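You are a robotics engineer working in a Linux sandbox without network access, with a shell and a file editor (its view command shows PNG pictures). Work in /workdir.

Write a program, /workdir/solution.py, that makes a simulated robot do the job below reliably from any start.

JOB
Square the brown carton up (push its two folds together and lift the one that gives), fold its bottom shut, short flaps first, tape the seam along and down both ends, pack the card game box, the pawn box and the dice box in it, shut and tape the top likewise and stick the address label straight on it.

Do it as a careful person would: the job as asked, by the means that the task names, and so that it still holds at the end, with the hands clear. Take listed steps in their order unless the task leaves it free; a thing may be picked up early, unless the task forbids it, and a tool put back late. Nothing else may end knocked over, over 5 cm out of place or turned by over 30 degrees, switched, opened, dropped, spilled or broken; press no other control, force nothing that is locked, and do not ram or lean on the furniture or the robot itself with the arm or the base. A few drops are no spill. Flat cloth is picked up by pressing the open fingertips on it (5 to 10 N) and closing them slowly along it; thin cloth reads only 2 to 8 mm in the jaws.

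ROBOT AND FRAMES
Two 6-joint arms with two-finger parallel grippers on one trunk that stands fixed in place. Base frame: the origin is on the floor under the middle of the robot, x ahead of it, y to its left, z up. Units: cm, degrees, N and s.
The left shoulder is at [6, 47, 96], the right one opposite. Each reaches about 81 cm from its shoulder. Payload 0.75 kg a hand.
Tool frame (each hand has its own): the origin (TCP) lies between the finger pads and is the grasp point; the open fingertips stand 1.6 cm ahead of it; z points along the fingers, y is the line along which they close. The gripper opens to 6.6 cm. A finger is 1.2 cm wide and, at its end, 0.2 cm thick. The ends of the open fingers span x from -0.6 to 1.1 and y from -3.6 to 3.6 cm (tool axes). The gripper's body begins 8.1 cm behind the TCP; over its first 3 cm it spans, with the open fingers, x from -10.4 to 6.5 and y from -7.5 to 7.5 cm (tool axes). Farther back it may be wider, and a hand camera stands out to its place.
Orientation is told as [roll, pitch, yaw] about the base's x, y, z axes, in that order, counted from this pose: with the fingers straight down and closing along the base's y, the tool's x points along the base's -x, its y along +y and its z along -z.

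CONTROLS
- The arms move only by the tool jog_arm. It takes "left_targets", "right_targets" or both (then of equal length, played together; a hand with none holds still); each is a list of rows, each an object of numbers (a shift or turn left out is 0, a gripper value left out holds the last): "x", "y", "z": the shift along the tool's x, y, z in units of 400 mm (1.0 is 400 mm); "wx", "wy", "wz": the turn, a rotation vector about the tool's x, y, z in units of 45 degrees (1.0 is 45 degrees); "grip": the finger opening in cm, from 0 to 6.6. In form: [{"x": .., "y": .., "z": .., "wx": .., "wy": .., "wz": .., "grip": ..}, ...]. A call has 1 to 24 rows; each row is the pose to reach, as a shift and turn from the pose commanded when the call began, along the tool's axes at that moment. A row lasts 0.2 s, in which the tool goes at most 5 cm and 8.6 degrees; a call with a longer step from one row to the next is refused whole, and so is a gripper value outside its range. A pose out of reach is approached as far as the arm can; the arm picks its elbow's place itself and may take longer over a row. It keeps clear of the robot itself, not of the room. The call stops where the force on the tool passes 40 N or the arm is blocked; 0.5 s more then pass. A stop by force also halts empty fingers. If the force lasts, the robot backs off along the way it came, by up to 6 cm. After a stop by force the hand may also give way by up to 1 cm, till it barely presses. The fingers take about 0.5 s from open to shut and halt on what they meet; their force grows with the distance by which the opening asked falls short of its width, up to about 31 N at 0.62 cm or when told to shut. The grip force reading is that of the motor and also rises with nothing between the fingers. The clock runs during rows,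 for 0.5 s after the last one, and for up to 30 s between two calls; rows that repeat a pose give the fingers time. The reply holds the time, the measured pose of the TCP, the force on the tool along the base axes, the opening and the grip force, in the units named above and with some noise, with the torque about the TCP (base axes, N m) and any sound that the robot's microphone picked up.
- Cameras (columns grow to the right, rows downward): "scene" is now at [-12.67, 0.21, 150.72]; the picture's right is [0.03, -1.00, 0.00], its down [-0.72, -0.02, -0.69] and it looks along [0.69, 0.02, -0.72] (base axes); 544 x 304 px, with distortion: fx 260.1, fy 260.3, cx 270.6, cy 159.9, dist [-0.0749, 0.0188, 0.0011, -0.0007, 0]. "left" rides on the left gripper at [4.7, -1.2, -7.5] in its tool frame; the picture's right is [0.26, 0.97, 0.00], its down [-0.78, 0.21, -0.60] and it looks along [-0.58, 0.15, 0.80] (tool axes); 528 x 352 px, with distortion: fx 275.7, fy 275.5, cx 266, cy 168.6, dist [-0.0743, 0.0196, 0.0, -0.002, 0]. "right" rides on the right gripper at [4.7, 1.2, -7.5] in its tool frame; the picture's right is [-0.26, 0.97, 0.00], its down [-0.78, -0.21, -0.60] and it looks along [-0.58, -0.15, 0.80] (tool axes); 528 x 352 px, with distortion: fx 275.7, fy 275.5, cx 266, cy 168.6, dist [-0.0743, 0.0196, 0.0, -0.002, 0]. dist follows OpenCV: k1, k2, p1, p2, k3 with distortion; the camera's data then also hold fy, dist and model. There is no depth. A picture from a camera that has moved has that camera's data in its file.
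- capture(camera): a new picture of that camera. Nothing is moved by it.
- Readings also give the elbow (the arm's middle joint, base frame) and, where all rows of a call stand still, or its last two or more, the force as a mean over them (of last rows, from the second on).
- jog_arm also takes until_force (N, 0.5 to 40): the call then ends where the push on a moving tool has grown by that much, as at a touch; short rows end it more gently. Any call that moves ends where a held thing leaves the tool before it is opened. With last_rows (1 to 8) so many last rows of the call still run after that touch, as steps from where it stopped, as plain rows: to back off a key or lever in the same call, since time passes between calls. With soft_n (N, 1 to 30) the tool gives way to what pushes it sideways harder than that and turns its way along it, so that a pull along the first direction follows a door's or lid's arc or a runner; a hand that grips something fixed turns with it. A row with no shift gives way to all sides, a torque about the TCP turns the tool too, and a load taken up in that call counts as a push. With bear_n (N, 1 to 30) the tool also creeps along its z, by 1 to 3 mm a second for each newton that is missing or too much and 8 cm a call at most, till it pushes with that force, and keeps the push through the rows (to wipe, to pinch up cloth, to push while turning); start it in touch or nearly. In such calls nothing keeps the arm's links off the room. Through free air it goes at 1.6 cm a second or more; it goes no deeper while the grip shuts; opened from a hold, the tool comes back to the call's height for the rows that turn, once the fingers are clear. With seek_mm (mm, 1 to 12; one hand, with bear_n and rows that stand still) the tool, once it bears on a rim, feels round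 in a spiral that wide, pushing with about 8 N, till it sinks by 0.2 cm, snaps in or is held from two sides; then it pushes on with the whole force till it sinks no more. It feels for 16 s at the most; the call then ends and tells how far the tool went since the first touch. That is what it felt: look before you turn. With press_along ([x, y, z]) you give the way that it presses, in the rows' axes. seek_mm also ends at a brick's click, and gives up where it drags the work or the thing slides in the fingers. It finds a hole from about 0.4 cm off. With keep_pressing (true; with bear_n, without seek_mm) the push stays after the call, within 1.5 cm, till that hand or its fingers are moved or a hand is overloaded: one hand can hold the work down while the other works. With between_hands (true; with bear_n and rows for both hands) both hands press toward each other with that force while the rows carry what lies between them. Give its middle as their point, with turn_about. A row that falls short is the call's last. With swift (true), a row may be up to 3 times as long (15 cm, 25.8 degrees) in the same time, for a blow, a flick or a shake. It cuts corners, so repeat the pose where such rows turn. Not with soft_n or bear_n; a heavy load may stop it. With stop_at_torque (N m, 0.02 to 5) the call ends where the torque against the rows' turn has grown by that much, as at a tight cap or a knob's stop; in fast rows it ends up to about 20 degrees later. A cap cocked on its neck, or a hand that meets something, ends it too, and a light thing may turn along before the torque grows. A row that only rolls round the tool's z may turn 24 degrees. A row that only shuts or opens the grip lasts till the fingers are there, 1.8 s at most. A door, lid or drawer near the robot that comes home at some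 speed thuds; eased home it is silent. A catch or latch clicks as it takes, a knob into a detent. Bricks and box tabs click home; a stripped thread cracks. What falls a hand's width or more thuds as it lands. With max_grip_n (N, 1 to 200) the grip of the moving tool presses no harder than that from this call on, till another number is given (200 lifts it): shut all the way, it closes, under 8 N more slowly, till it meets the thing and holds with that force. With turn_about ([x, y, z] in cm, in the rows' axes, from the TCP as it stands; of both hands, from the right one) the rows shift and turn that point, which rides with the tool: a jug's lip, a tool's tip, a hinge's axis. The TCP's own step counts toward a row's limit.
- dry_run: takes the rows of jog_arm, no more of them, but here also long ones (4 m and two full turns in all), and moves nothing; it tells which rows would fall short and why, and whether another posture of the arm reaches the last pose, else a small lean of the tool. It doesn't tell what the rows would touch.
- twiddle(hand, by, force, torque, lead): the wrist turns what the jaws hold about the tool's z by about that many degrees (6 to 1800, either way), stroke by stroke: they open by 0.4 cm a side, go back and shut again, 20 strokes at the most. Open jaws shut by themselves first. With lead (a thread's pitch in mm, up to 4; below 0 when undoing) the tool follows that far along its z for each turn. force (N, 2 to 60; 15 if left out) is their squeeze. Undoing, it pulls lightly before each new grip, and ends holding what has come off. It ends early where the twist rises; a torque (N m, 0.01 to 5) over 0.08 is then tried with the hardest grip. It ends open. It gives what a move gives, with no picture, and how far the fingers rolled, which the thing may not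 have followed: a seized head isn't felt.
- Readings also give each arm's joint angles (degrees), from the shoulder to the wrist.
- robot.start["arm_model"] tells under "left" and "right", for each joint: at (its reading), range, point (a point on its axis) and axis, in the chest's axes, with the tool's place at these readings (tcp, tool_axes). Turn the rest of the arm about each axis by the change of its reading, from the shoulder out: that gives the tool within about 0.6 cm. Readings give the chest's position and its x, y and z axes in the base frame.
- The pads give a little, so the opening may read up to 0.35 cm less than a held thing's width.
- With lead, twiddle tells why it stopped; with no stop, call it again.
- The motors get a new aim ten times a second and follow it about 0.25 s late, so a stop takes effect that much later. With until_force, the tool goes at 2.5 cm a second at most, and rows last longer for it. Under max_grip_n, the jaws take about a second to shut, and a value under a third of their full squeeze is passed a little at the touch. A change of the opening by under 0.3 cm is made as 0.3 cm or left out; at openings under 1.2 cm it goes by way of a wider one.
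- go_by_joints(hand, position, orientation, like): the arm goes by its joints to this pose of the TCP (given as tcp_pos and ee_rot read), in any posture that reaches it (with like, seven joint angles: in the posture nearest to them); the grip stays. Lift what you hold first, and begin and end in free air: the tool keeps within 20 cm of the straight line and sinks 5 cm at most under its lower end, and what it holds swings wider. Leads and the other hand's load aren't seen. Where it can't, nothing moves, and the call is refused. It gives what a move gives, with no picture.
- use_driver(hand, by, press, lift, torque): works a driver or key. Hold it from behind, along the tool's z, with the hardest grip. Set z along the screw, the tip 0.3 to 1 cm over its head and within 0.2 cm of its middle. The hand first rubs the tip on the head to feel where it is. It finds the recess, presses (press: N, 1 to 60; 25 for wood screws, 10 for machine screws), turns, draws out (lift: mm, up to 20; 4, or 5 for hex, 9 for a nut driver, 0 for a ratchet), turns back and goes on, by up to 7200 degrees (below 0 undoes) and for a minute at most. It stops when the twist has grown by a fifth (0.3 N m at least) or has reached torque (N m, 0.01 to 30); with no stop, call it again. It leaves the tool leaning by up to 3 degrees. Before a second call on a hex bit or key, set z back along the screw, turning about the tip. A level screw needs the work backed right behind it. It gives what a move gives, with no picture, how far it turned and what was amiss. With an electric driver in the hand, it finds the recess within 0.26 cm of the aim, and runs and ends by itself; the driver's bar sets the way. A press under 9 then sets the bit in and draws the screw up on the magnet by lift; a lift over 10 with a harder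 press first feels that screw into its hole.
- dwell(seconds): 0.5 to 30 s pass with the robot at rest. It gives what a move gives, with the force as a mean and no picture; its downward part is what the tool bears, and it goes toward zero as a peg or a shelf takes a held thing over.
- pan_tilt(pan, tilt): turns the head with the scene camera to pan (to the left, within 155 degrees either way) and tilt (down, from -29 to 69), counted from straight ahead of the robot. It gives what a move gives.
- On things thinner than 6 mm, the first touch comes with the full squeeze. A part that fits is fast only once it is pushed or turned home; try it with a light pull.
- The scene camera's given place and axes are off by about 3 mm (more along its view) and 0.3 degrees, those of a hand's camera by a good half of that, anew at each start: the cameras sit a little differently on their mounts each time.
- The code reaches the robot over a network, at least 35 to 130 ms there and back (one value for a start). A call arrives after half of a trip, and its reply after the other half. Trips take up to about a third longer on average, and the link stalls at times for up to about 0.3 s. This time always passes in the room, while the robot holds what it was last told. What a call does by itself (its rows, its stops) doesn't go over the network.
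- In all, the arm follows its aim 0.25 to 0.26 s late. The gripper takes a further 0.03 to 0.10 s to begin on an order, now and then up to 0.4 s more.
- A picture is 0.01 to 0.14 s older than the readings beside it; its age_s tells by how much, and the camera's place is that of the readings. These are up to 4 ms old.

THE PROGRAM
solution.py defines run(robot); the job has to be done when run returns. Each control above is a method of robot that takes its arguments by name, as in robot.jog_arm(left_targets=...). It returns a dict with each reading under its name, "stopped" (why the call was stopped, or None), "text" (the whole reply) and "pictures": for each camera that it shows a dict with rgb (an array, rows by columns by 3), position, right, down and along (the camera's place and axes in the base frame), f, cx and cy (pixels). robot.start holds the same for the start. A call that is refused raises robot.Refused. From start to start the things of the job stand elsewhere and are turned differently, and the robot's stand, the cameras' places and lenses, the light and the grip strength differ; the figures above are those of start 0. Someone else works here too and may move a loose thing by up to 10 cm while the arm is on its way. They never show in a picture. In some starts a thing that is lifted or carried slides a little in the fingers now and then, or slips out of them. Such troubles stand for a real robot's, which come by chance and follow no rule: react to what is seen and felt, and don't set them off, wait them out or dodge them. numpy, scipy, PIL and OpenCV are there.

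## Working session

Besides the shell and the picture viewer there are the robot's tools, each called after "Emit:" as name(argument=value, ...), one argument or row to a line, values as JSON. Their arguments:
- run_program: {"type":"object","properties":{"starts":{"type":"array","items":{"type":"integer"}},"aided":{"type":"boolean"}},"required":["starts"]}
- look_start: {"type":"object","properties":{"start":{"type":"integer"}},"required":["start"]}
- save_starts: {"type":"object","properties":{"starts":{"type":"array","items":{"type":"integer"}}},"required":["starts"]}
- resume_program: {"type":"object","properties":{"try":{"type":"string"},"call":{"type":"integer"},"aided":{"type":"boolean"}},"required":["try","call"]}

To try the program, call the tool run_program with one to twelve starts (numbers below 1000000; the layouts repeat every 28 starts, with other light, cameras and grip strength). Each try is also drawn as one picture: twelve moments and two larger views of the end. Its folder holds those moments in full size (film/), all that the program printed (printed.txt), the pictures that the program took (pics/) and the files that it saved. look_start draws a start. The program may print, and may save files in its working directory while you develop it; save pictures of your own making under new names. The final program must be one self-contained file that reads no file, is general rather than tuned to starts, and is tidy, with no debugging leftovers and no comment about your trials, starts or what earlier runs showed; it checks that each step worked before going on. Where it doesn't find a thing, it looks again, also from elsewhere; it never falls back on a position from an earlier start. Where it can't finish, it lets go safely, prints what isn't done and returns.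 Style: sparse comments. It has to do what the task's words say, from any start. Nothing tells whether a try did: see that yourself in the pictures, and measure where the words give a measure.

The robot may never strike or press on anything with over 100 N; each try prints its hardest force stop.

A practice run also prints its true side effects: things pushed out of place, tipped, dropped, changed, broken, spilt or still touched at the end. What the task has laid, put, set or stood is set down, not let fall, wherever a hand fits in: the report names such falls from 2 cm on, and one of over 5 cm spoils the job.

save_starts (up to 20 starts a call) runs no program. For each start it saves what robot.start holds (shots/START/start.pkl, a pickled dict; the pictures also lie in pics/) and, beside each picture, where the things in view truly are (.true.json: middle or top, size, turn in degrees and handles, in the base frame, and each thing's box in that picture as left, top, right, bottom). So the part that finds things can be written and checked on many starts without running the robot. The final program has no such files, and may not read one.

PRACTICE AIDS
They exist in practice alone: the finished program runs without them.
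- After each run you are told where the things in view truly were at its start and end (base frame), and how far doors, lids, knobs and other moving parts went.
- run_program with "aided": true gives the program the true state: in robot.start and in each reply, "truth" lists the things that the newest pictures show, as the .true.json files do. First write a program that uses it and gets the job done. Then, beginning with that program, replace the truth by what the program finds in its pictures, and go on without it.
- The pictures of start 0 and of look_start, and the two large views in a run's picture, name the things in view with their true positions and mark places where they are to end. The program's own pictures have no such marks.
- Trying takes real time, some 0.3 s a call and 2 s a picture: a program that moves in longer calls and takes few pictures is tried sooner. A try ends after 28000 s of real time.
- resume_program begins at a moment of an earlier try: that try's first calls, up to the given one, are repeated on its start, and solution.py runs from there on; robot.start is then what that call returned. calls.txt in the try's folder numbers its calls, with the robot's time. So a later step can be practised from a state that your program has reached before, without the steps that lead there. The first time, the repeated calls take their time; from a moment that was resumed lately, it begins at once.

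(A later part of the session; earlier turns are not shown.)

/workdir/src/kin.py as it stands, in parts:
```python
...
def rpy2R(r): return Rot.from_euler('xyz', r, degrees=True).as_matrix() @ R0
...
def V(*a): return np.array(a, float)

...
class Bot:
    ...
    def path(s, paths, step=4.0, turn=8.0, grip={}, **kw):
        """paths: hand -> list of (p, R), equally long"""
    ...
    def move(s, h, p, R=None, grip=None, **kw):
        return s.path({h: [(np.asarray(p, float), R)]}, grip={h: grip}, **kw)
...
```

View /workdir/tmp/m.png

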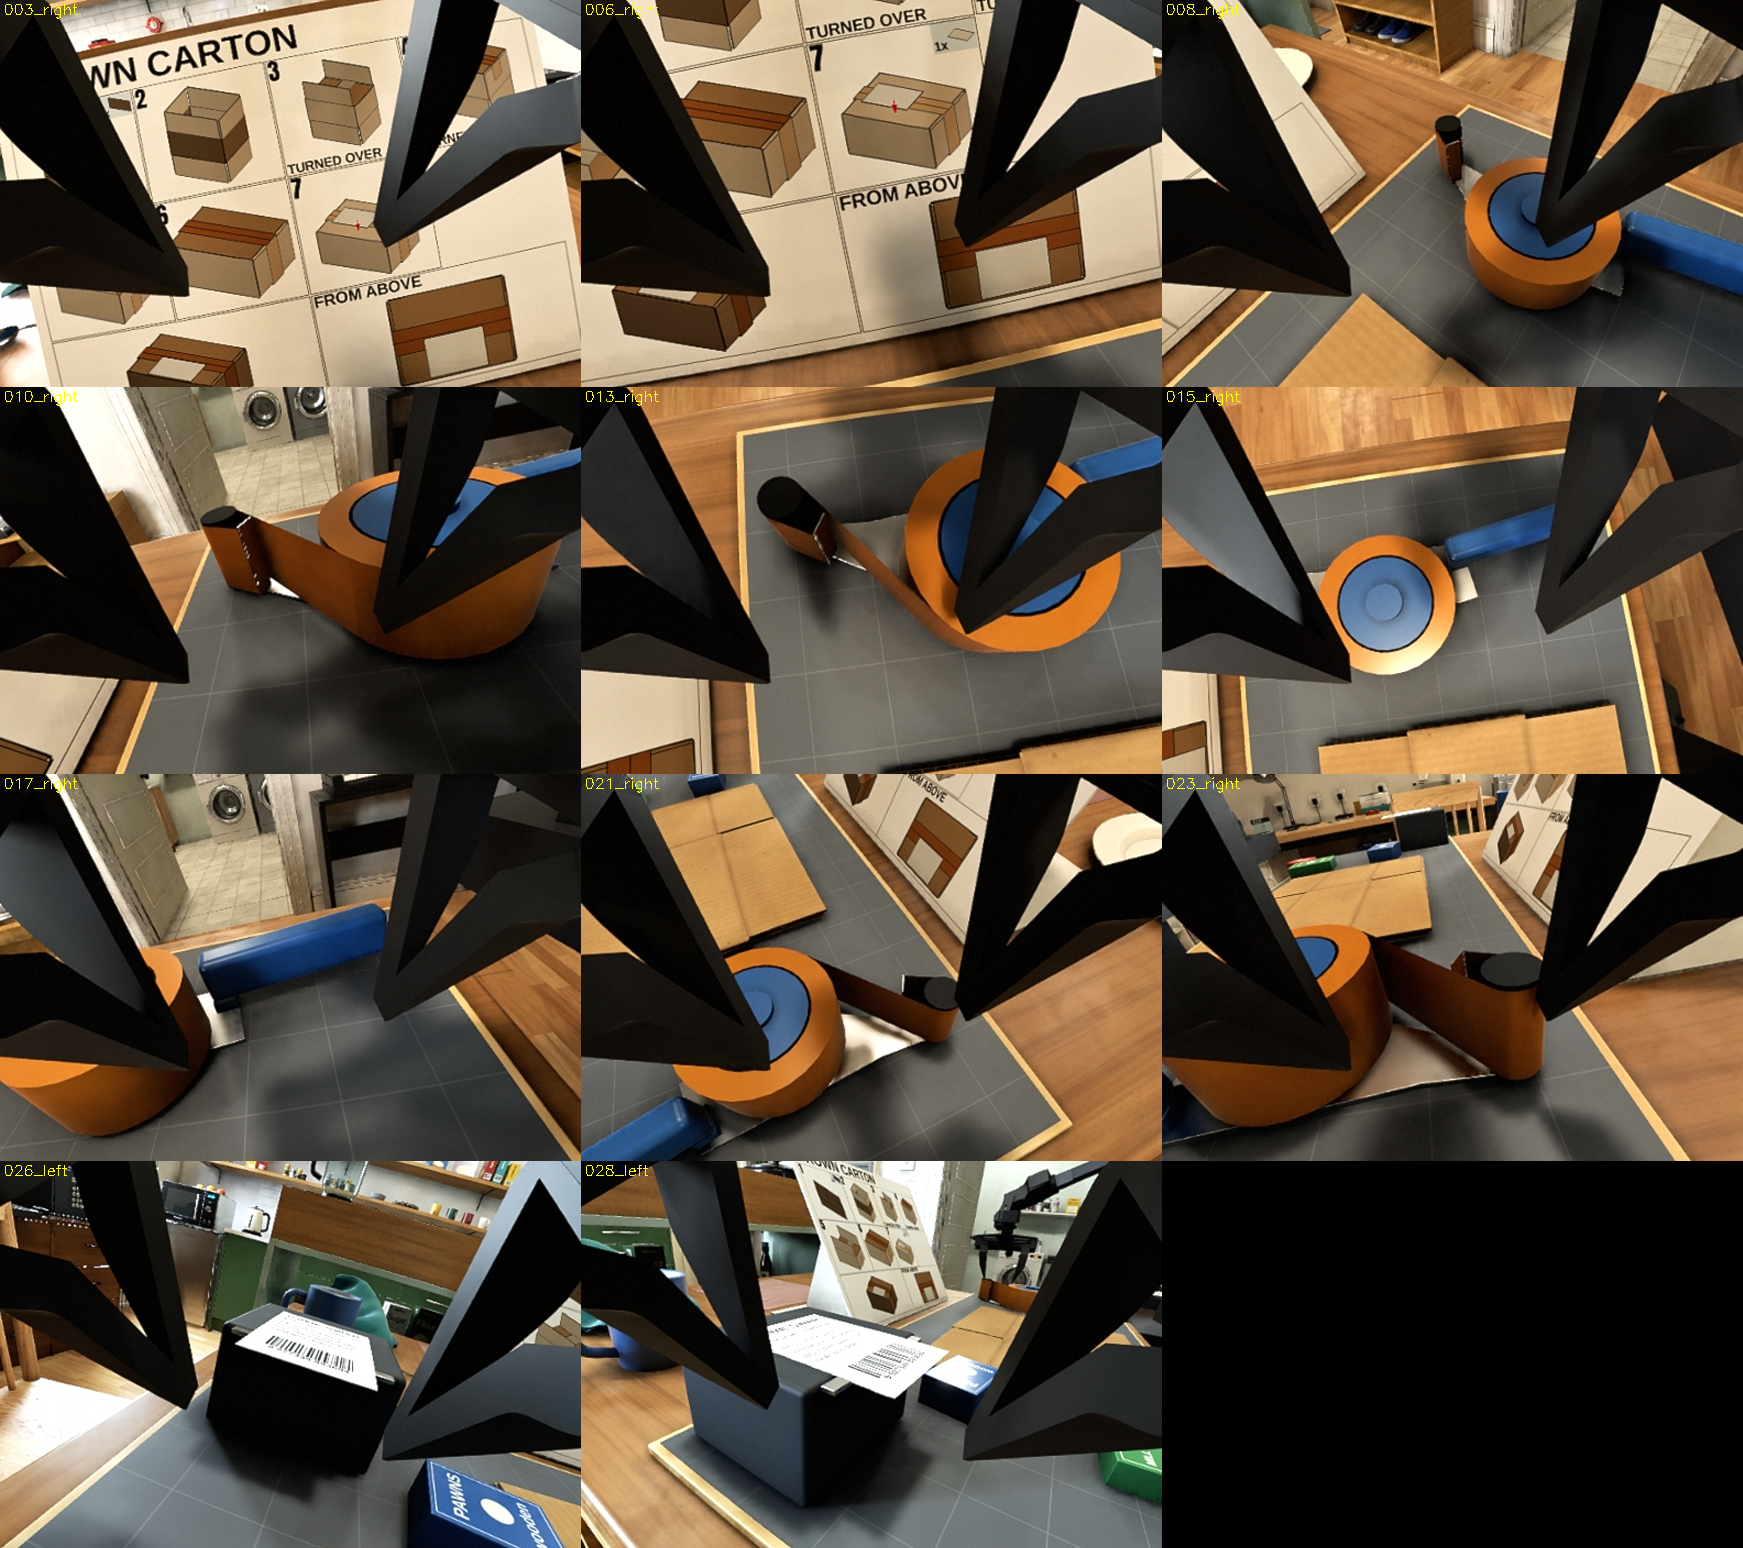

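```bash
cd /workdir; cat > src/cam.py <<'E'
class Cam:
    def __init__(s, pic):
        s.rgb = pic['rgb']; s.p = np.array(pic['position'], float)
        s.R = Rot.from_matrix(np.column_stack([pic['right'], pic['down'], pic['along']])).as_matrix()
        s.K = np.array([[pic['f'], 0, pic['cx']], [0, pic.get('fy', pic['f']), pic['cy']], [0, 0, 1.0]])
        s.dist = np.array(pic.get('dist', np.zeros(5)), float)
        s.h, s.w = s.rgb.shape[:2]
    def project(s, P):
        c = (np.asarray(P, float) - s.p) @ s.R
        z = np.maximum(c[..., 2], 1e-3); x, y = c[..., 0] / z, c[..., 1] / z
        k1, k2, p1, p2, k3 = s.dist; r2 = np.minimum(x * x + y * y, 2.5)
        g = 1 + r2 * (k1 + r2 * (k2 + r2 * k3))
        u = x * g + 2 * p1 * x * y + p2 * (r2 + 2 * x * x); v = y * g + p1 * (r2 + 2 * y * y) + 2 * p2 * x * y
        return np.stack([s.K[0, 0] * u + s.K[0, 2], s.K[1, 1] * v + s.K[1, 2]], -1)
    def rays(s, uv):
        n = cv2.undistortPointsIter(np.asarray(uv, float).reshape(-1, 1, 2), s.K, s.dist, None, None, (3, 20, 1e-6)).reshape(-1, 2)
        return np.c_[n, np.ones(len(n))] @ s.R.T
    def on_plane(s, uv, z):
        d = s.rays(uv); return s.p + d * ((z - s.p[2]) / d[:, 2:])
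    def sample(s, P, img=None):
        uv = s.project(P).astype(np.float32)
        return cv2.remap(s.rgb if img is None else img, uv[..., 0], uv[..., 1], cv2.INTER_LINEAR)
E
cat > dev.py <<'E'
import json,glob,os,sys
for f in ('kin','cam'): exec(open(f'/workdir/src/{f}.py').read())
def load(f):
    j=json.load(open(f[:-4]+'.json')); j['rgb']=np.ascontiguousarray(cv2.imread(f)[:,:,::-1]); return Cam(j)
def save(f,im): cv2.imwrite(f,np.ascontiguousarray(im[:,:,::-1]) if im.ndim==3 else im)
def truth(s):
    t={}
    for c in ['scene','left','right']:
        for x in json.load(open(f'/workdir/shots/{s}/pics/000_{c}.true.json'))['things']: t[x['name']]=x
    return t
E
python3 - <<'E'
from dev import *
c0=V(47.5,-17.5,75.9); a=np.radians(-97); U=V(np.cos(a),np.sin(a),0); W=V(-np.sin(a),np.cos(a),0)
u,w=np.meshgrid(np.arange(-48,48,1/16),np.arange(23,-23,-1/16))
P=c0+u[...,None]*U+w[...,None]*W
o=[]
for f in ['runs/003_start0/pics/016_scene.png','runs/004_start0/pics/015_right.png']:
    c=load(f); im=c.sample(P)
    for uu in (-44,0,44): im[:,int((uu+48)*16)]=(255,0,0)
    for ww in (-19,0,19): im[int((23-ww)*16)]=(255,0,0)
    o.append(im)
save('tmp/m.png',np.vstack(o))
E
```

```text
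(no output)
```

View /workdir/tmp/m.png

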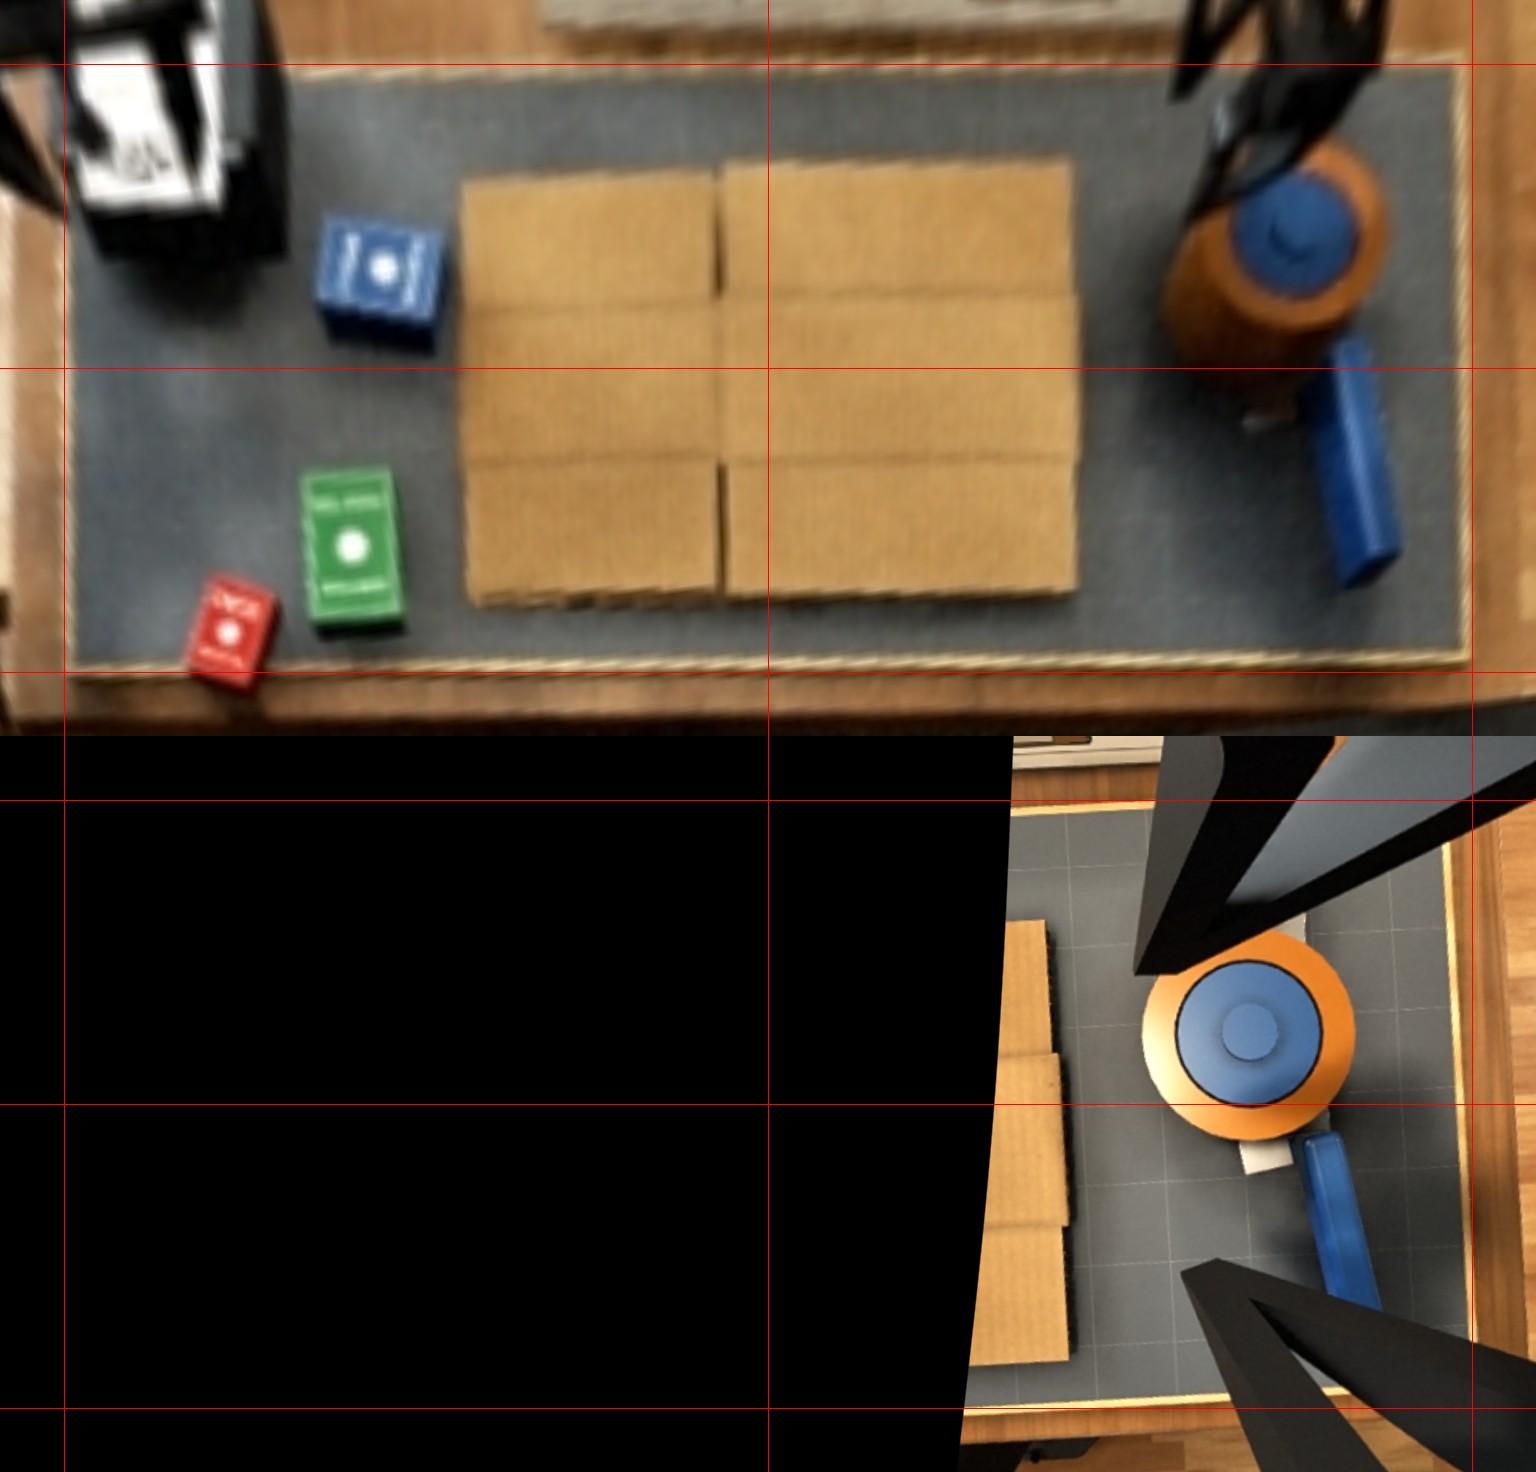

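```bash
cd /workdir; cat > src/e1.py <<'E'
def run(robot):
    b = Bot(robot); log = []
    def cap(h):
        r = robot.capture(camera=h)
        log.append(dict(h=h, pic=r['pictures'][h], read={k: v for k, v in b.last.items() if k not in ('pictures', 'text')}, cmd=b.cmd[h]))
    b.path({'left': [(V(30, 45, 110), rpy2R([0, 0, 0]))], 'right': [(V(25, -55, 110), rpy2R([0, 0, 0]))]})
    cap('scene') if False else log.append(dict(h='scene', pic=robot.capture(camera='scene')['pictures']['scene']))
    for p, r in [([40, -45, 100], [0, 25, 0]), ([40, -45, 90], [0, 10, 0]), ([35, -30, 100], [0, 10, 0]), ([45, -35, 100], [0, 0, 60]),
                 ([45, -30, 95], [20, 0, 90]), ([45, -25, 100], [0, 0, -60]), ([40, -5, 100], [20, 0, 0]), ([42, 5, 95], [35, 0, 45]), ([50, -25, 100], [0, 0, -120]),
                 ([35, -40, 92], [0, -10, -20]), ([55, -45, 95], [0, 0, 150]), ([40, -45, 100], [0, 25, 0])]:
        b.move('right', p, rpy2R(r)); cap('right')
    b.move('right', [25, -55, 110], rpy2R([0, 0, 0]))
    for p, r in [([35, 20, 100], [0, 20, 0]), ([35, 15, 90], [0, 10, 0]), ([40, 10, 100], [-15, 0, -45]), ([45, 20, 100], [0, 0, -90]),
                 ([42, -5, 95], [-35, 0, -45]), ([42, 5, 98], [-20, 0, 45]), ([50, 15, 100], [0, 0, -150]), ([35, 20, 100], [0, 20, 0])]:
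        b.move('left', p, rpy2R(r)); cap('left')
    pickle.dump(dict(log=log, start={k: v for k, v in robot.start.items() if k != 'pictures'}), open('cal.pkl', 'wb'))
E
cat src/kin.py src/e1.py > solution.py
```

```text
(no output)
```

Emit:
run_program(
  starts=[0,4],
  aided=true,
)

```text
start 0: the program ran to its end; ended at 55 s after 43 calls; force stops 0; side effects: none; picture: runs/005_start0/film.png
truly, at the start (base frame, cm): card game box middle [38.0, 9.3, 77.0], turned -94.0 degrees; brown carton inside top [42.0, -8.8, 84.2], turned -97.0 degrees; pawn box middle [53.7, 5.5, 77.4], turned -16.0 degrees; dice box middle [33.9, 17.3, 76.9], turned -115.0 degrees; address label middle [60.5, 16.8, 83.4], turned -97.0 degrees; brown carton front bottom flap middle [37.4, -8.3, 76.1], turned to 0.0 degrees (shut 90.0, open 0.0); brown carton left bottom flap middle [38.1, -5.3, 76.7], turned to 0.0 degrees (shut 90.0, open 0.0); brown carton back bottom flap middle [35.6, -24.2, 77.0], turned to 0.0 degrees (shut 90.0, open 0.0); brown carton left wall middle [46.8, -6.3, 76.7], turned to 2.0 degrees (shut 90.0, open 0.0); brown carton back wall middle [44.6, -25.2, 77.0], turned to 178.0 degrees (shut 90.0, open 0.0); packing board middle [47.5, -17.5, 75.4], turned -97.0 degrees; label feeder middle [63.1, 16.5, 79.6], turned -97.0 degrees; brown carton left top flap middle [55.5, -7.3, 76.7], turned to 0.0 degrees (shut 90.0, open 0.0); brown carton front top flap middle [55.5, -10.4, 76.1], turned to 0.0 degrees (shut 90.0, open 0.0); brown carton back top flap middle [53.7, -26.2, 77.0], turned to 0.0 degrees (shut 90.0, open 0.0)
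truly, at the end (base frame, cm): brown carton middle [46.4, -9.3, 76.1], turned -97.0 degrees; card game box middle [38.0, 9.3, 77.0], turned -94.0 degrees; brown carton inside top [42.0, -8.8, 84.2], turned -97.0 degrees; pawn box middle [53.7, 5.5, 77.4], turned -16.0 degrees; dice box middle [33.9, 17.3, 76.9], turned -115.0 degrees; address label middle [60.5, 16.8, 83.4], turned -97.0 degrees; label feeder middle [63.1, 16.5, 79.6], turned -97.0 degrees; brown carton left wall middle [46.8, -6.3, 76.7], turned to 2.0 degrees (shut 90.0, open 0.0); brown carton left top flap middle [55.5, -7.3, 76.7], turned to 0.0 degrees (shut 90.0, open 0.0); brown carton left bottom flap middle [38.1, -5.3, 76.7], turned to 0.0 degrees (shut 90.0, open 0.0); brown carton front top flap middle [55.5, -10.4, 76.1], turned to 0.0 degrees (shut 90.0, open 0.0); brown carton front bottom flap middle [37.4, -8.3, 76.1], turned to 0.0 degrees (shut 90.0, open 0.0); mug middle [86.1, 16.2, 79.8], turned 82.0 degrees
truly, parts that move: brown carton front bottom flap turns from 90 (shut) to 0 (open) degrees: 0 at the start, 0 to 0 on the way, 0 at the end; brown carton left bottom flap turns from 90 (shut) to 0 (open) degrees: 0 at the start, 0 to 0 on the way, 0 at the end; brown carton back bottom flap turns from 90 (shut) to 0 (open) degrees: 0 at the start, 0 to 0 on the way, 0 at the end; brown carton left wall turns from 90 (shut) to 0 (open) degrees: 2 at the start, 2 to 2 on the way, 2 at the end; brown carton back wall turns from 90 (shut) to 0 (open) degrees: 178 at the start, 178 to 178 on the way, 178 at the end; brown carton left top flap turns from 90 (shut) to 0 (open) degrees: 0 at the start, 0 to 0 on the way, 0 at the end; brown carton front top flap turns from 90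 (shut) to 0 (open) degrees: 0 at the start, 0 to 0 on the way, 0 at the end; brown carton back top flap turns from 90 (shut) to 0 (open) degrees: 0 at the start, 0 to 0 on the way, 0 at the end

start 4: the program ran to its end; ended at 58 s after 43 calls; force stops 0; side effects: none; picture: runs/005_start4/film.png
truly, at the start (base frame, cm): brown carton middle [42.6, 0.4, 76.1], turned -86.0 degrees; card game box middle [26.3, 18.7, 77.0], turned 16.0 degrees; brown carton inside top [38.2, 0.1, 84.2], turned -86.0 degrees; pawn box middle [42.5, 17.9, 77.4], turned -83.0 degrees; dice box middle [30.6, 28.6, 76.9], turned 96.0 degrees; address label middle [51.8, 28.5, 83.4], turned -86.0 degrees; brown carton left bottom flap middle [33.7, 2.8, 76.7], turned to 0.0 degrees (shut 90.0, open 0.0); brown carton front bottom flap middle [33.5, -0.2, 76.1], turned to 0.0 degrees (shut 90.0, open 0.0); brown carton left wall middle [42.4, 3.4, 76.7], turned to 2.0 degrees (shut 90.0, open 0.0); brown carton back bottom flap middle [34.5, -16.2, 77.0], turned to 0.0 degrees (shut 90.0, open 0.0); packing board middle [45.1, -7.5, 75.4], turned -86.0 degrees; brown carton back wall middle [43.6, -15.6, 77.0], turned to 178.0 degrees (shut 90.0, open 0.0); brown carton left top flap middle [51.1, 3.9, 76.7], turned to 0.0 degrees (shut 90.0, open 0.0); brown carton front top flap middle [51.7, 1.0, 76.1], turned to 0.0 degrees (shut 90.0, open 0.0); brown carton back top flap middle [52.8, -15.0, 77.0], turned to 0.0 degrees (shut 90.0, open 0.0); label feeder middle [54.4, 28.7, 79.6], turned -86.0 degrees
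truly, at the end (base frame, cm): brown carton middle [42.6, 0.4, 76.1], turned -86.0 degrees; card game box middle [26.3, 18.7, 77.0], turned 16.0 degrees; brown carton inside top [38.2, 0.1, 84.2], turned -86.0 degrees; pawn box middle [42.5, 17.9, 77.4], turned -83.0 degrees; dice box middle [30.6, 28.6, 76.9], turned 96.0 degrees; address label middle [51.8, 28.5, 83.4], turned -86.0 degrees; label feeder middle [54.4, 28.7, 79.6], turned -86.0 degrees; brown carton left top flap middle [51.1, 3.9, 76.7], turned to 0.0 degrees (shut 90.0, open 0.0); brown carton left wall middle [42.4, 3.4, 76.7], turned to 2.0 degrees (shut 90.0, open 0.0); brown carton front top flap middle [51.7, 1.0, 76.1], turned to 0.0 degrees (shut 90.0, open 0.0); brown carton left bottom flap middle [33.7, 2.8, 76.7], turned to 0.0 degrees (shut 90.0, open 0.0); mug middle [77.2, 32.5, 79.8], turned 92.0 degrees; brown carton front bottom flap middle [33.5, -0.2, 76.1], turned to 0.0 degrees (shut 90.0, open 0.0); teaspoon middle [79.9, 19.8, 75.7], turned 104.0 degrees; packing board middle [45.1, -7.5, 75.4], turned -86.0 degrees; carton leaflet middle [74.9, -10.6, 88.3], turned -86.0 degrees
truly, parts that move: brown carton left bottom flap turns from 90 (shut) to 0 (open) degrees: 0 at the start, 0 to 0 on the way, 0 at the end; brown carton front bottom flap turns from 90 (shut) to 0 (open) degrees: 0 at the start, 0 to 0 on the way, 0 at the end; brown carton left wall turns from 90 (shut) to 0 (open) degrees: 2 at the start, 2 to 2 on the way, 2 at the end; brown carton back bottom flap turns from 90 (shut) to 0 (open) degrees: 0 at the start, 0 to 0 on the way, 0 at the end; brown carton back wall turns from 90 (shut) to 0 (open) degrees: 178 at the start, 178 to 178 on the way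, 178 at the end; brown carton left top flap turns from 90 (shut) to 0 (open) degrees: 0 at the start, 0 to 0 on the way, 0 at the end; brown carton front top flap turns from 90 (shut) to 0 (open) degrees: 0 at the start, 0 to 0 on the way, 0 at the end; brown carton back top flap turns from 90 (shut) to 0 (open) degrees: 0 at the start, 0 to 0 on the way, 0 at the end
```

```bash
cd /workdir; ls runs/005_start0; python3 - <<'E'
from dev import *
d=pickle.load(open('runs/005_start0/cal.pkl','rb'))
c0=V(47.5,-17.5,75.9); a=np.radians(-96.6); U=V(np.cos(a),np.sin(a),0); W=V(-np.sin(a),np.cos(a),0)
S=9
u,w=np.meshgrid(np.arange(-48,48,1/S),np.arange(23,-23,-1/S))
P=c0+u[...,None]*U+w[...,None]*W
o=[]
for i in [1,3,4,7,13,16]:
    c=Cam(d['log'][i]['pic']); im=c.sample(P)
    for uu in (-44,0,44): im[:,int((uu+48)*S)]=(255,0,0)
    for ww in (-19,0,19): im[int((23-ww)*S)]=(255,0,0)
    o.append(im)
save('tmp/m.png',np.vstack([np.hstack(o[i:i+2]) for i in (0,2,4)]))
E
```

```text
cal.pkl
calls.txt
film
film.png
pics
printed.txt
solution.py
```

View /workdir/tmp/m.png

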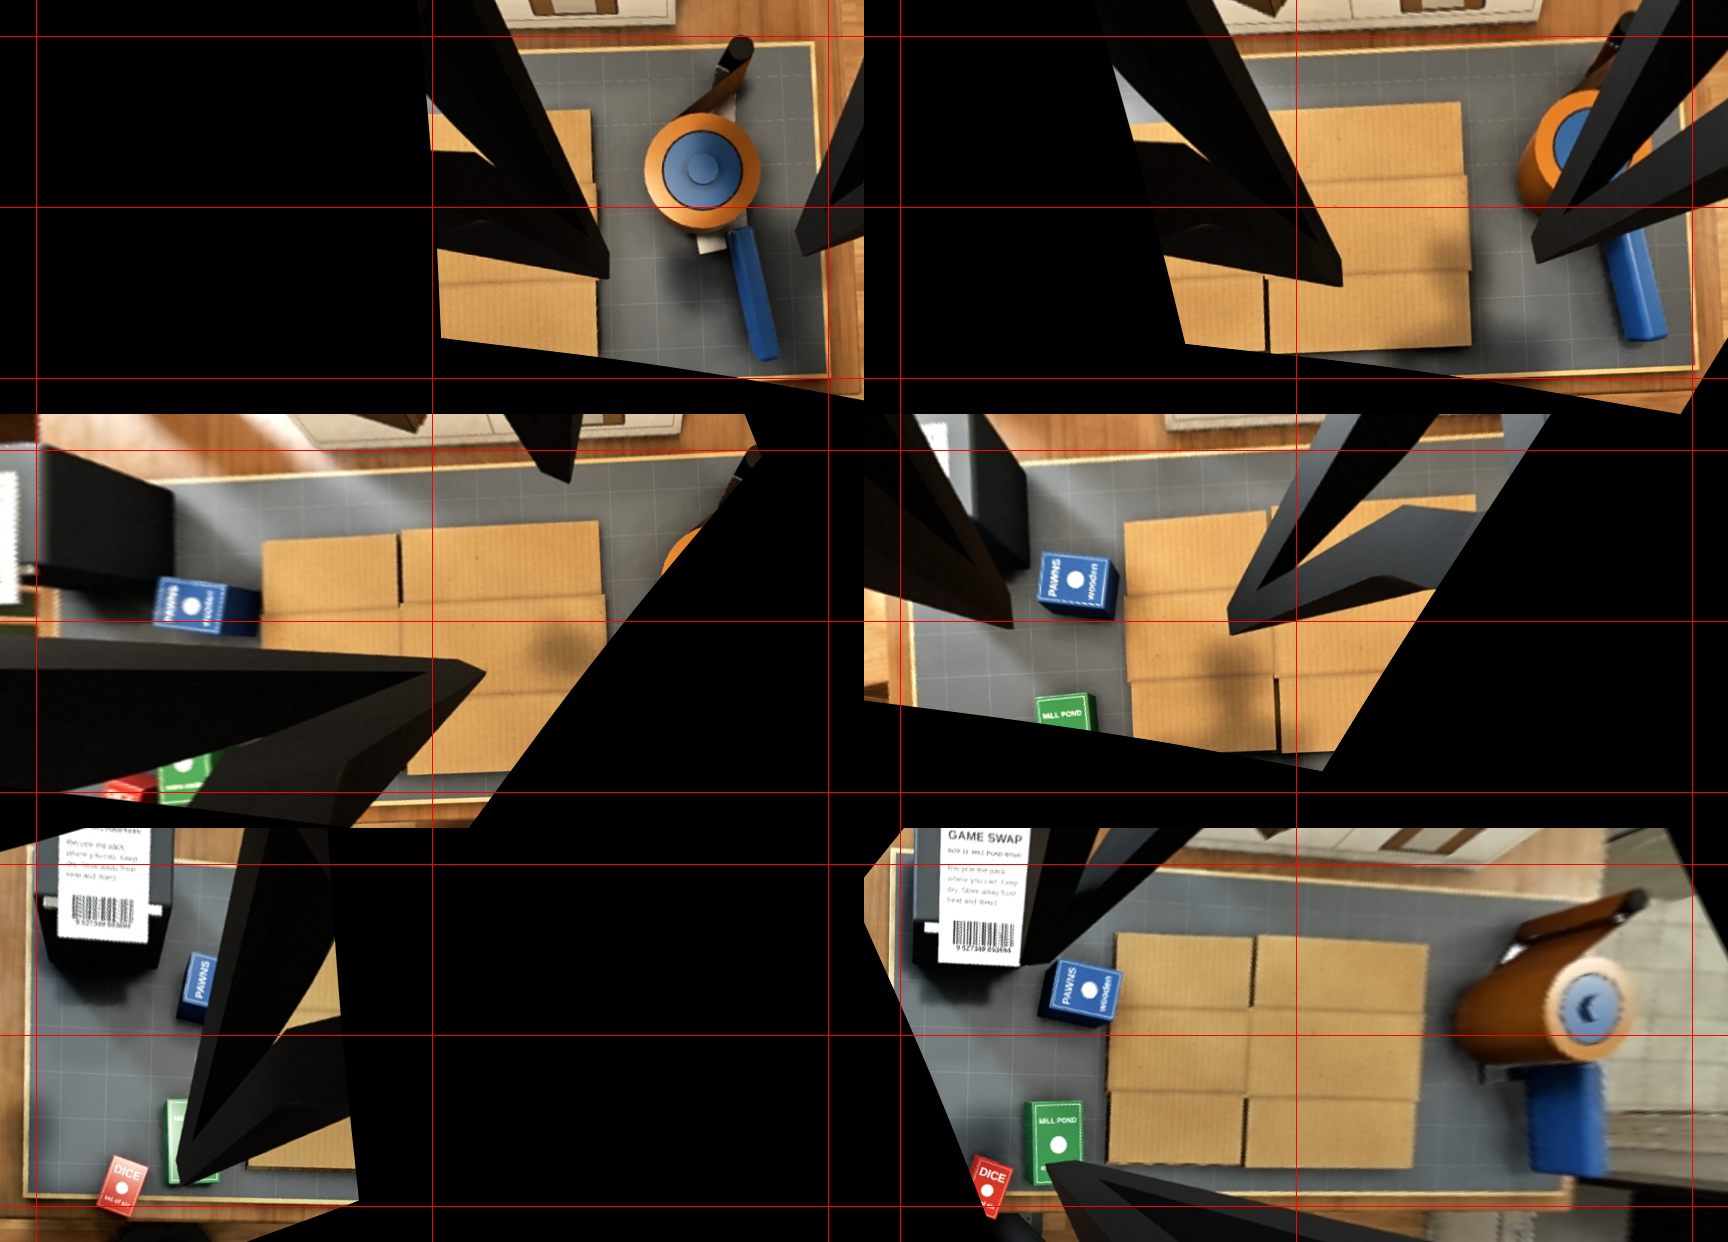

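```bash
cd /workdir; cat > t_grid.py <<'E'
from dev import *
from scipy.optimize import least_squares
import copy
def lines(ou,ow,hu=43.4,hw=18.4,step=1.0):
    P=[];T=[];K=[]
    for u in np.arange(-45,46,5)+ou:
        if abs(u)<hu-0.8:
            for w in np.arange(-hw+.6,hw-.5,step): P.append((u,w));T.append((0,1));K.append(0)
    for w in np.arange(-20,21,5)+ow:
        if abs(w)<hw-0.8:
            for u in np.arange(-hu+.6,hu-.5,step): P.append((u,w));T.append((1,0));K.append(1)
    for sg in (-1,1):
        for w in np.arange(-hw+.6,hw-.5,step): P.append((sg*hu,w));T.append((0,sg));K.append(2)
        for u in np.arange(-hu+.6,hu-.5,step): P.append((u,sg*hw));T.append((-sg,0));K.append(3)
    return np.array(P),np.array(T,float),np.array(K)
def profiles(cam,img,P,T,R,half=0.4):
    """profiles across the line; positive offsets lie to the right of T seen from above"""
    uv=cam.project(P); t=cam.project(P+T*half)-uv; L=np.linalg.norm(t,axis=1,keepdims=True)+1e-9
    n=np.c_[-t[:,1],t[:,0]]/L
    s=np.arange(-R,R+.01,.5)
    acc=0
    for k in (-1,-.5,0,.5,1):
        q=(uv+k*t)[:,None]+s[None,:,None]*n[:,None]
        acc=acc+cv2.remap(img,q[...,0].astype(np.float32),q[...,1].astype(np.float32),cv2.INTER_LINEAR,borderMode=cv2.BORDER_CONSTANT,borderValue=(np.nan,)*3)
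    return uv,n,s,acc/5
def measure(cam,P,T,K,R):
    img=cam.rgb.astype(np.float32)
    uv,n,s,pr=profiles(cam,img,P,T,R+3)
    g=np.log(pr.mean(2)+8); sat=(pr.max(2)-pr.min(2))/(pr.max(2)+5); m=6
    c=g[:,m:-m]; l=g[:,:-2*m]; r=g[:,2*m:]
    l2=g[:,2:-2*m+2]; r2=g[:,2*m-2:-2]
    ridge=c-np.maximum((l+l2)/2,(r+r2)/2)
    ridge[(sat[:,m:-m]>0.3)|(c<np.log(45))|(np.abs(l-r)>0.12)]=0
    e=(pr[:,m+2:-m+2,0]-pr[:,m-2:-m-2,0])/255
    e[(sat[:,:-2*m]>0.3)|(l<np.log(40))|(pr[:,m+3:-m+3,0]<140)]=0
    resp=np.nan_to_num(np.where((K<2)[:,None],ridge/0.03,e/0.12))
    j=resp.argmax(1); i=np.arange(len(j)); v=resp[i,j]
    jj=np.clip(j,1,resp.shape[1]-2); a,b,c=resp[i,jj-1],resp[i,jj],resp[i,jj+1]
    off=s[m:-m][jj]+.5*np.clip(.5*(a-c)/(a-2*b+c-1e-9),-.5,.5)
    ok=(v>1)&(j==jj)&((P-cam.p)@cam.R[:,2]>5)
    return ok,uv+off[:,None]*n,n
def moved(cam,x):
    c=copy.copy(cam); c.R=cv2.Rodrigues(np.radians(x[:3]))[0]@cam.R; c.p=cam.p+x[3:6]; return c
if __name__=='__main__':
    d=pickle.load(open('runs/005_start0/cal.pkl','rb'))
    c0=V(47.5,-17.5,75.9); a=np.radians(-96.6); B=np.array([V(np.cos(a),np.sin(a),0),V(-np.sin(a),np.cos(a),0)])
    for i in (1,2,3,4,6,7,13,14,15):
        cam=Cam(d['log'][i]['pic'])
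        best=None
        for ou,ow in [(1.6,1.6),(-1.6,1.6),(0,0),(0,1.6),(1,1),(2.5,1.6)]:
            P2,T2,K=lines(ou,ow); x=np.zeros(10)
            def pts(x):
                Q=P2.copy(); Q[K==0,0]+=x[6]; Q[K==1,1]+=x[7]; Q[K==2,0]+=x[8]*np.sign(Q[K==2,0]); Q[K==3,1]+=x[9]*np.sign(Q[K==3,1]); return c0+Q@B
            for R in (22,14,8,4,3):
                ok,tg,n=measure(moved(cam,x),pts(x),T2@B,K,R)
                f=lambda x: np.r_[((moved(cam,x).project(pts(x)[ok])-tg[ok])*n[ok]).sum(1),x[:3]/5,x[3:6]/2,x[6:8]*(3 if R>10 else .3),x[8:]*20]
                x=least_squares(f,x,loss='cauchy',f_scale=R/6).x
            r=f(x)[:-10]; sc=(np.abs(r)<.6).sum()
            if best is None or sc>best[0]: best=(sc,ou+x[6],ow+x[7],x,np.median(np.abs(r)),[(np.abs(r[K[ok]==k])<.6).sum() for k in range(4)])
        print(i,best[0],np.round(best[1:3],2),np.round(best[3][[0,1,2,3,4,5,8,9]],2),round(best[4],2),np.array(best[5]))
E
time python3 t_grid.py
```

```text
1 285 [-0.03 -0.  ] [-0.7  -1.41 -2.15 -0.3   0.1  -0.16  0.    0.  ] 0.08 [113 108  27  37]
2 164 [-0.04  0.01] [-0.33 -1.23 -2.43 -0.17  0.14 -0.06  0.    0.  ] 0.08 [63 58 16 27]
3 251 [-0.04  0.01] [ 0.22 -1.19 -2.42 -0.2   0.32 -0.03  0.   -0.  ] 0.06 [95 71 20 65]
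4 207 [ 4.78 -0.01] [ 0.47 -1.3  -2.47 -0.89 -4.58 -0.04  0.   -0.01] 0.05 [70 53  9 75]
6 198 [ 0.02 -0.  ] [ 0.73 -1.09 -2.35 -0.14  0.09  0.11 -0.    0.01] 0.07 [55 64 26 53]
7 209 [0.02 0.03] [ 0.92 -0.22 -2.58 -0.26  0.32  0.08 -0.    0.  ] 0.09 [92 63 11 43]
13 222 [ 0.03 -0.  ] [-3.11  2.11  1.23  0.32  0.34  0.59 -0.    0.02] 0.06 [78 69 35 40]
14 189 [ 0.02 -0.  ] [-2.66  2.36  2.05  0.36  0.17  0.56 -0.    0.02] 0.07 [78 67 22 22]
15 284 [2.15 0.01] [-2.94  2.32  0.78  0.56  3.21  0.45  0.   -0.03] 0.1 [108  84   2  90]
real	0m13.394s
user	0m12.421s
sys	0m0.879s
```

```bash
cd /workdir; cat > t_cal.py <<'E'
from t_grid import *
P2,T2,K=lines(0,0)
def locate(cam,c0,B,x0s):
    P=c0+P2@B; T=T2@B; best=None
    for x in x0s:
        x=np.array(x,float); xs=x.copy()
        for R in (18,10,5,3):
            ok,tg,n=measure(moved(cam,x),P,T,K,R)
            f=lambda x: np.r_[((moved(cam,x).project(P[ok])-tg[ok])*n[ok]).sum(1),(x-xs)[:3]/3,(x-xs)[3:6]*(3 if R>9 else .3)]
            x=least_squares(f,x,loss='cauchy',f_scale=R/6).x
        r=f(x)[:-6]; sc=(np.abs(r)<.5).sum()-20*np.linalg.norm(x[3:])
        if best is None or sc>best[0]: best=(sc,x,[int((np.abs(r[K[ok]==k])<.5).sum()) for k in range(4)])
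    return best
if __name__=='__main__':
  for run,s in (('005_start0',0),('005_start4',4)):
    d=pickle.load(open(f'runs/{run}/cal.pkl','rb'))
    t=truth(s); c0=np.array(t['packing board']['centre']); c0[2]=75.9
    fd=np.array(t['label feeder']['centre'])-c0
    a=np.radians({0:-96.6,4:-86.1}[s]); B=np.array([V(np.cos(a),np.sin(a),0),V(-np.sin(a),np.cos(a),0)])
    prev={}
    for i,l in enumerate(d['log']):
        cam=Cam(l['pic']); h=l['h']
        x0=[np.zeros(6)]+([prev[h]] if h in prev else [np.r_[np.array([a,b,c])*2,0,0,0] for a in (-1,1) for b in (-1,1) for c in (-1,1)])
        sc,x,n=locate(cam,c0,B,x0); prev[h]=x; l['x']=x; l['n']=n
        print(i,h,np.round(x,2),n,'' if h=='scene' else np.array(l['read'][h+'_joint angles'])[[0,1,3,4,5,6]])
    pickle.dump(d,open(f'tmp/cal{s}.pkl','wb'))
E
time python3 t_cal.py
```

```text
0 scene [ 0.   -0.65 -0.04 -1.27 -0.12 -0.44] [33, 23, 63, 123] 
1 right [-0.65 -1.42 -2.14 -0.31  0.04 -0.17] [112, 108, 27, 37] [  2.6  13.5  87.8   1.9 103.7   2.3]
2 right [-0.3  -1.31 -2.43 -0.22  0.1  -0.08] [61, 55, 16, 27] [  3.3  11.6 108.1   1.9  71.7   2.5]
3 right [ 0.27 -1.24 -2.4  -0.25  0.24 -0.04] [95, 71, 20, 65] [27.6  3.  99.5  5.1 87.4 26.7]
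4 right [ 0.53 -1.33 -2.44 -0.35  0.12 -0.05] [67, 55, 5, 75] [ 17.    9.8  88.7   0.6  81.9 -43.1]
5 right [-0.07 -1.26 -2.46 -0.32  0.05 -0.11] [27, 57, 25, 52] [ 20.   28.3  72.8   7.5  97.8 -69.9]
6 right [ 0.69 -1.07 -2.36 -0.12  0.13  0.09] [54, 63, 25, 53] [29.2 18.4 78.   0.8 84.4 88.7]
7 right [ 0.91 -0.3  -2.58 -0.33  0.35  0.05] [88, 61, 11, 43] [46.  26.4 66.4 14.4 73.5 43.6]
8 right [ 1.24 -0.76 -2.63 -0.19  0.48  0.72] [71, 67, 29, 19] [44.7 58.7 17.8 30.7 96.  17.6]
9 right [ 0.94 -1.13 -2.35 -0.15 -0.05  0.23] [55, 66, 14, 54] [ 28.8  11.5  81.5  -3.4  88.5 160.6]
10 right [ 1.12 -1.51 -2.07 -0.24  0.3  -0.01] [69, 56, 34, 26] [ 32.  -29.8 138.7 -13.2  68.2  68.8]
11 right [ 0.37 -1.47 -2.35 -0.36 -0.14  0.1 ] [87, 99, 16, 98] [  -1.5    3.    99.    -2.8   76.8 -138.4]
12 right [-0.81 -1.35 -2.2  -0.26  0.13 -0.2 ] [90, 87, 36, 58] [  0.8  -8.8 107.    2.5 105.3  13.2]
13 left [-3.21  2.12  1.22  0.35  0.42  0.55] [78, 71, 35, 40] [36.9 17.  80.5 12.2 98.2 36.9]
14 left [-2.73  2.4   2.03  0.39  0.23  0.56] [78, 66, 22, 23] [44.1 23.2 87.4  7.5 76.  41.5]
15 left [-2.98  2.29  0.75  0.21  0.41  0.45] [99, 83, 0, 90] [41.7 30.  59.1 14.9 91.7 -2.8]
16 left [-3.19  2.14  1.07  0.    0.35  0.01] [95, 95, 15, 111] [ 34.7  24.7  68.    0.5  88.3 -54.9]
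17 left [-2.85  2.22 -0.18  0.41  0.59  0.48] [57, 57, 3, 64] [ 41.3  58.1  15.   22.1 110.5 -14.8]
18 left [-2.69  2.21  1.55  0.35  0.45  0.49] [63, 71, 19, 23] [40.7 14.  86.2 -3.5 53.9 67.2]
19 left [-2.84  2.24  0.77  0.18  0.79 -0.1 ] [71, 69, 32, 15] [ 36.8  23.8  62.8 -15.   76.4 175.3]
20 left [-2.86  2.27  0.79  0.19  0.81 -0.1 ] [73, 70, 32, 15] [ 36.7  23.9  62.7 -14.9  76.5 175.3]
0 scene [ 0.29 -0.43  0.45 -1.   -0.92 -0.33] [22, 30, 65, 125] 
1 right [-3.35 -1.96  1.41 -0.25  0.21 -0.24] [67, 72, 36, 25] [  2.2  13.   88.3   2.  103.3   1.8]
2 right [-2.84 -1.96  2.32 -0.19  0.01 -0.21] [49, 47, 32, 13] [  2.6  11.7 108.2   1.7  71.2   1.8]
3 right [-2.24 -3.09  1.34 -0.29  0.21 -0.29] [90, 83, 24, 48] [27.2  3.1 99.6  5.  87.  26.3]
4 right [-2.4  -2.63  1.22 -0.1   0.25  0.11] [60, 67, 8, 76] [ 16.9   9.5  89.    0.7  81.6 -42.8]
5 right [-2.48 -2.56  1.22 -0.08  0.4   0.09] [50, 67, 10, 61] [ 20.1  27.7  73.5   7.2  97.2 -69.9]
6 right [-2.22 -2.99  1.11 -0.41  0.48 -0.12] [91, 76, 26, 38] [28.9 17.9 78.   0.9 84.3 88.5]
7 right [-1.29 -3.62  0.5  -0.73  0.58 -0.44] [46, 37, 3, 49] [46.1 26.4 65.8 14.4 73.7 44. ]
8 right [-1.32 -3.04 -0.66 -0.62  0.88 -0.47] [48, 49, 11, 25] [44.7 59.8 14.5 30.5 98.  18.9]
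9 right [-2.17 -2.75  1.04 -0.26  0.57  0.26] [54, 54, 23, 44] [ 28.8  10.4  82.4  -3.6  88.4 161.1]
10 right [-1.75 -3.25  2.03 -0.08  0.06 -0.07] [57, 43, 36, 11] [ 32.5 -30.6 138.8 -13.5  68.9  70. ]
11 right [-2.88 -1.41  1.48  0.07  0.22  0.52] [64, 98, 18, 97] [  -1.8    1.8   99.8   -2.8   76.7 -138.6]
12 right [-3.32 -1.89  1.12 -0.26 -0.07 -0.33] [49, 44, 36, 35] [  0.7  -9.9 107.7   2.7 105.5  13.7]
13 left [ 3.96 -0.66  1.31  0.2  -0.34 -0.34] [91, 82, 27, 28] [36.8 18.1 79.4 11.9 98.4 36.6]
14 left [ 3.29 -0.93  0.83  0.19 -0.38 -0.3 ] [84, 73, 14, 22] [44.4 24.1 87.2  7.3 75.7 42. ]
15 left [ 3.51 -0.28  1.7   0.03 -0.52 -0.09] [84, 71, 0, 76] [41.6 30.  59.7 14.5 91.4 -2.8]
16 left [ 3.44 -0.55  2.01 -0.29 -0.5   0.2 ] [92, 117, 1, 95] [ 34.7  24.8  68.3   0.2  88.1 -55. ]
17 left [ 4.52  0.38  2.48 -0.46 -0.42 -0.46] [54, 71, 2, 59] [ 41.   57.6  16.8  21.3 110.4 -16.3]
18 left [ 1.87 -0.2   1.27  0.36 -0.32 -0.21] [51, 44, 5, 25] [40.7 13.6 86.9 -4.3 53.6 66.6]
19 left [ 1.97 -1.01  2.6  -0.04  0.17 -0.01] [66, 63, 20, 23] [ 36.9  24.1  62.  -15.9  76.9 174.9]
20 left [ 1.96 -1.    2.6  -0.03  0.17 -0.02] [64, 67, 20, 21] [ 36.9  24.1  61.8 -15.8  77.  174.9]
real	0m18.438s
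user	0m16.835s
sys	0m1.208s
```

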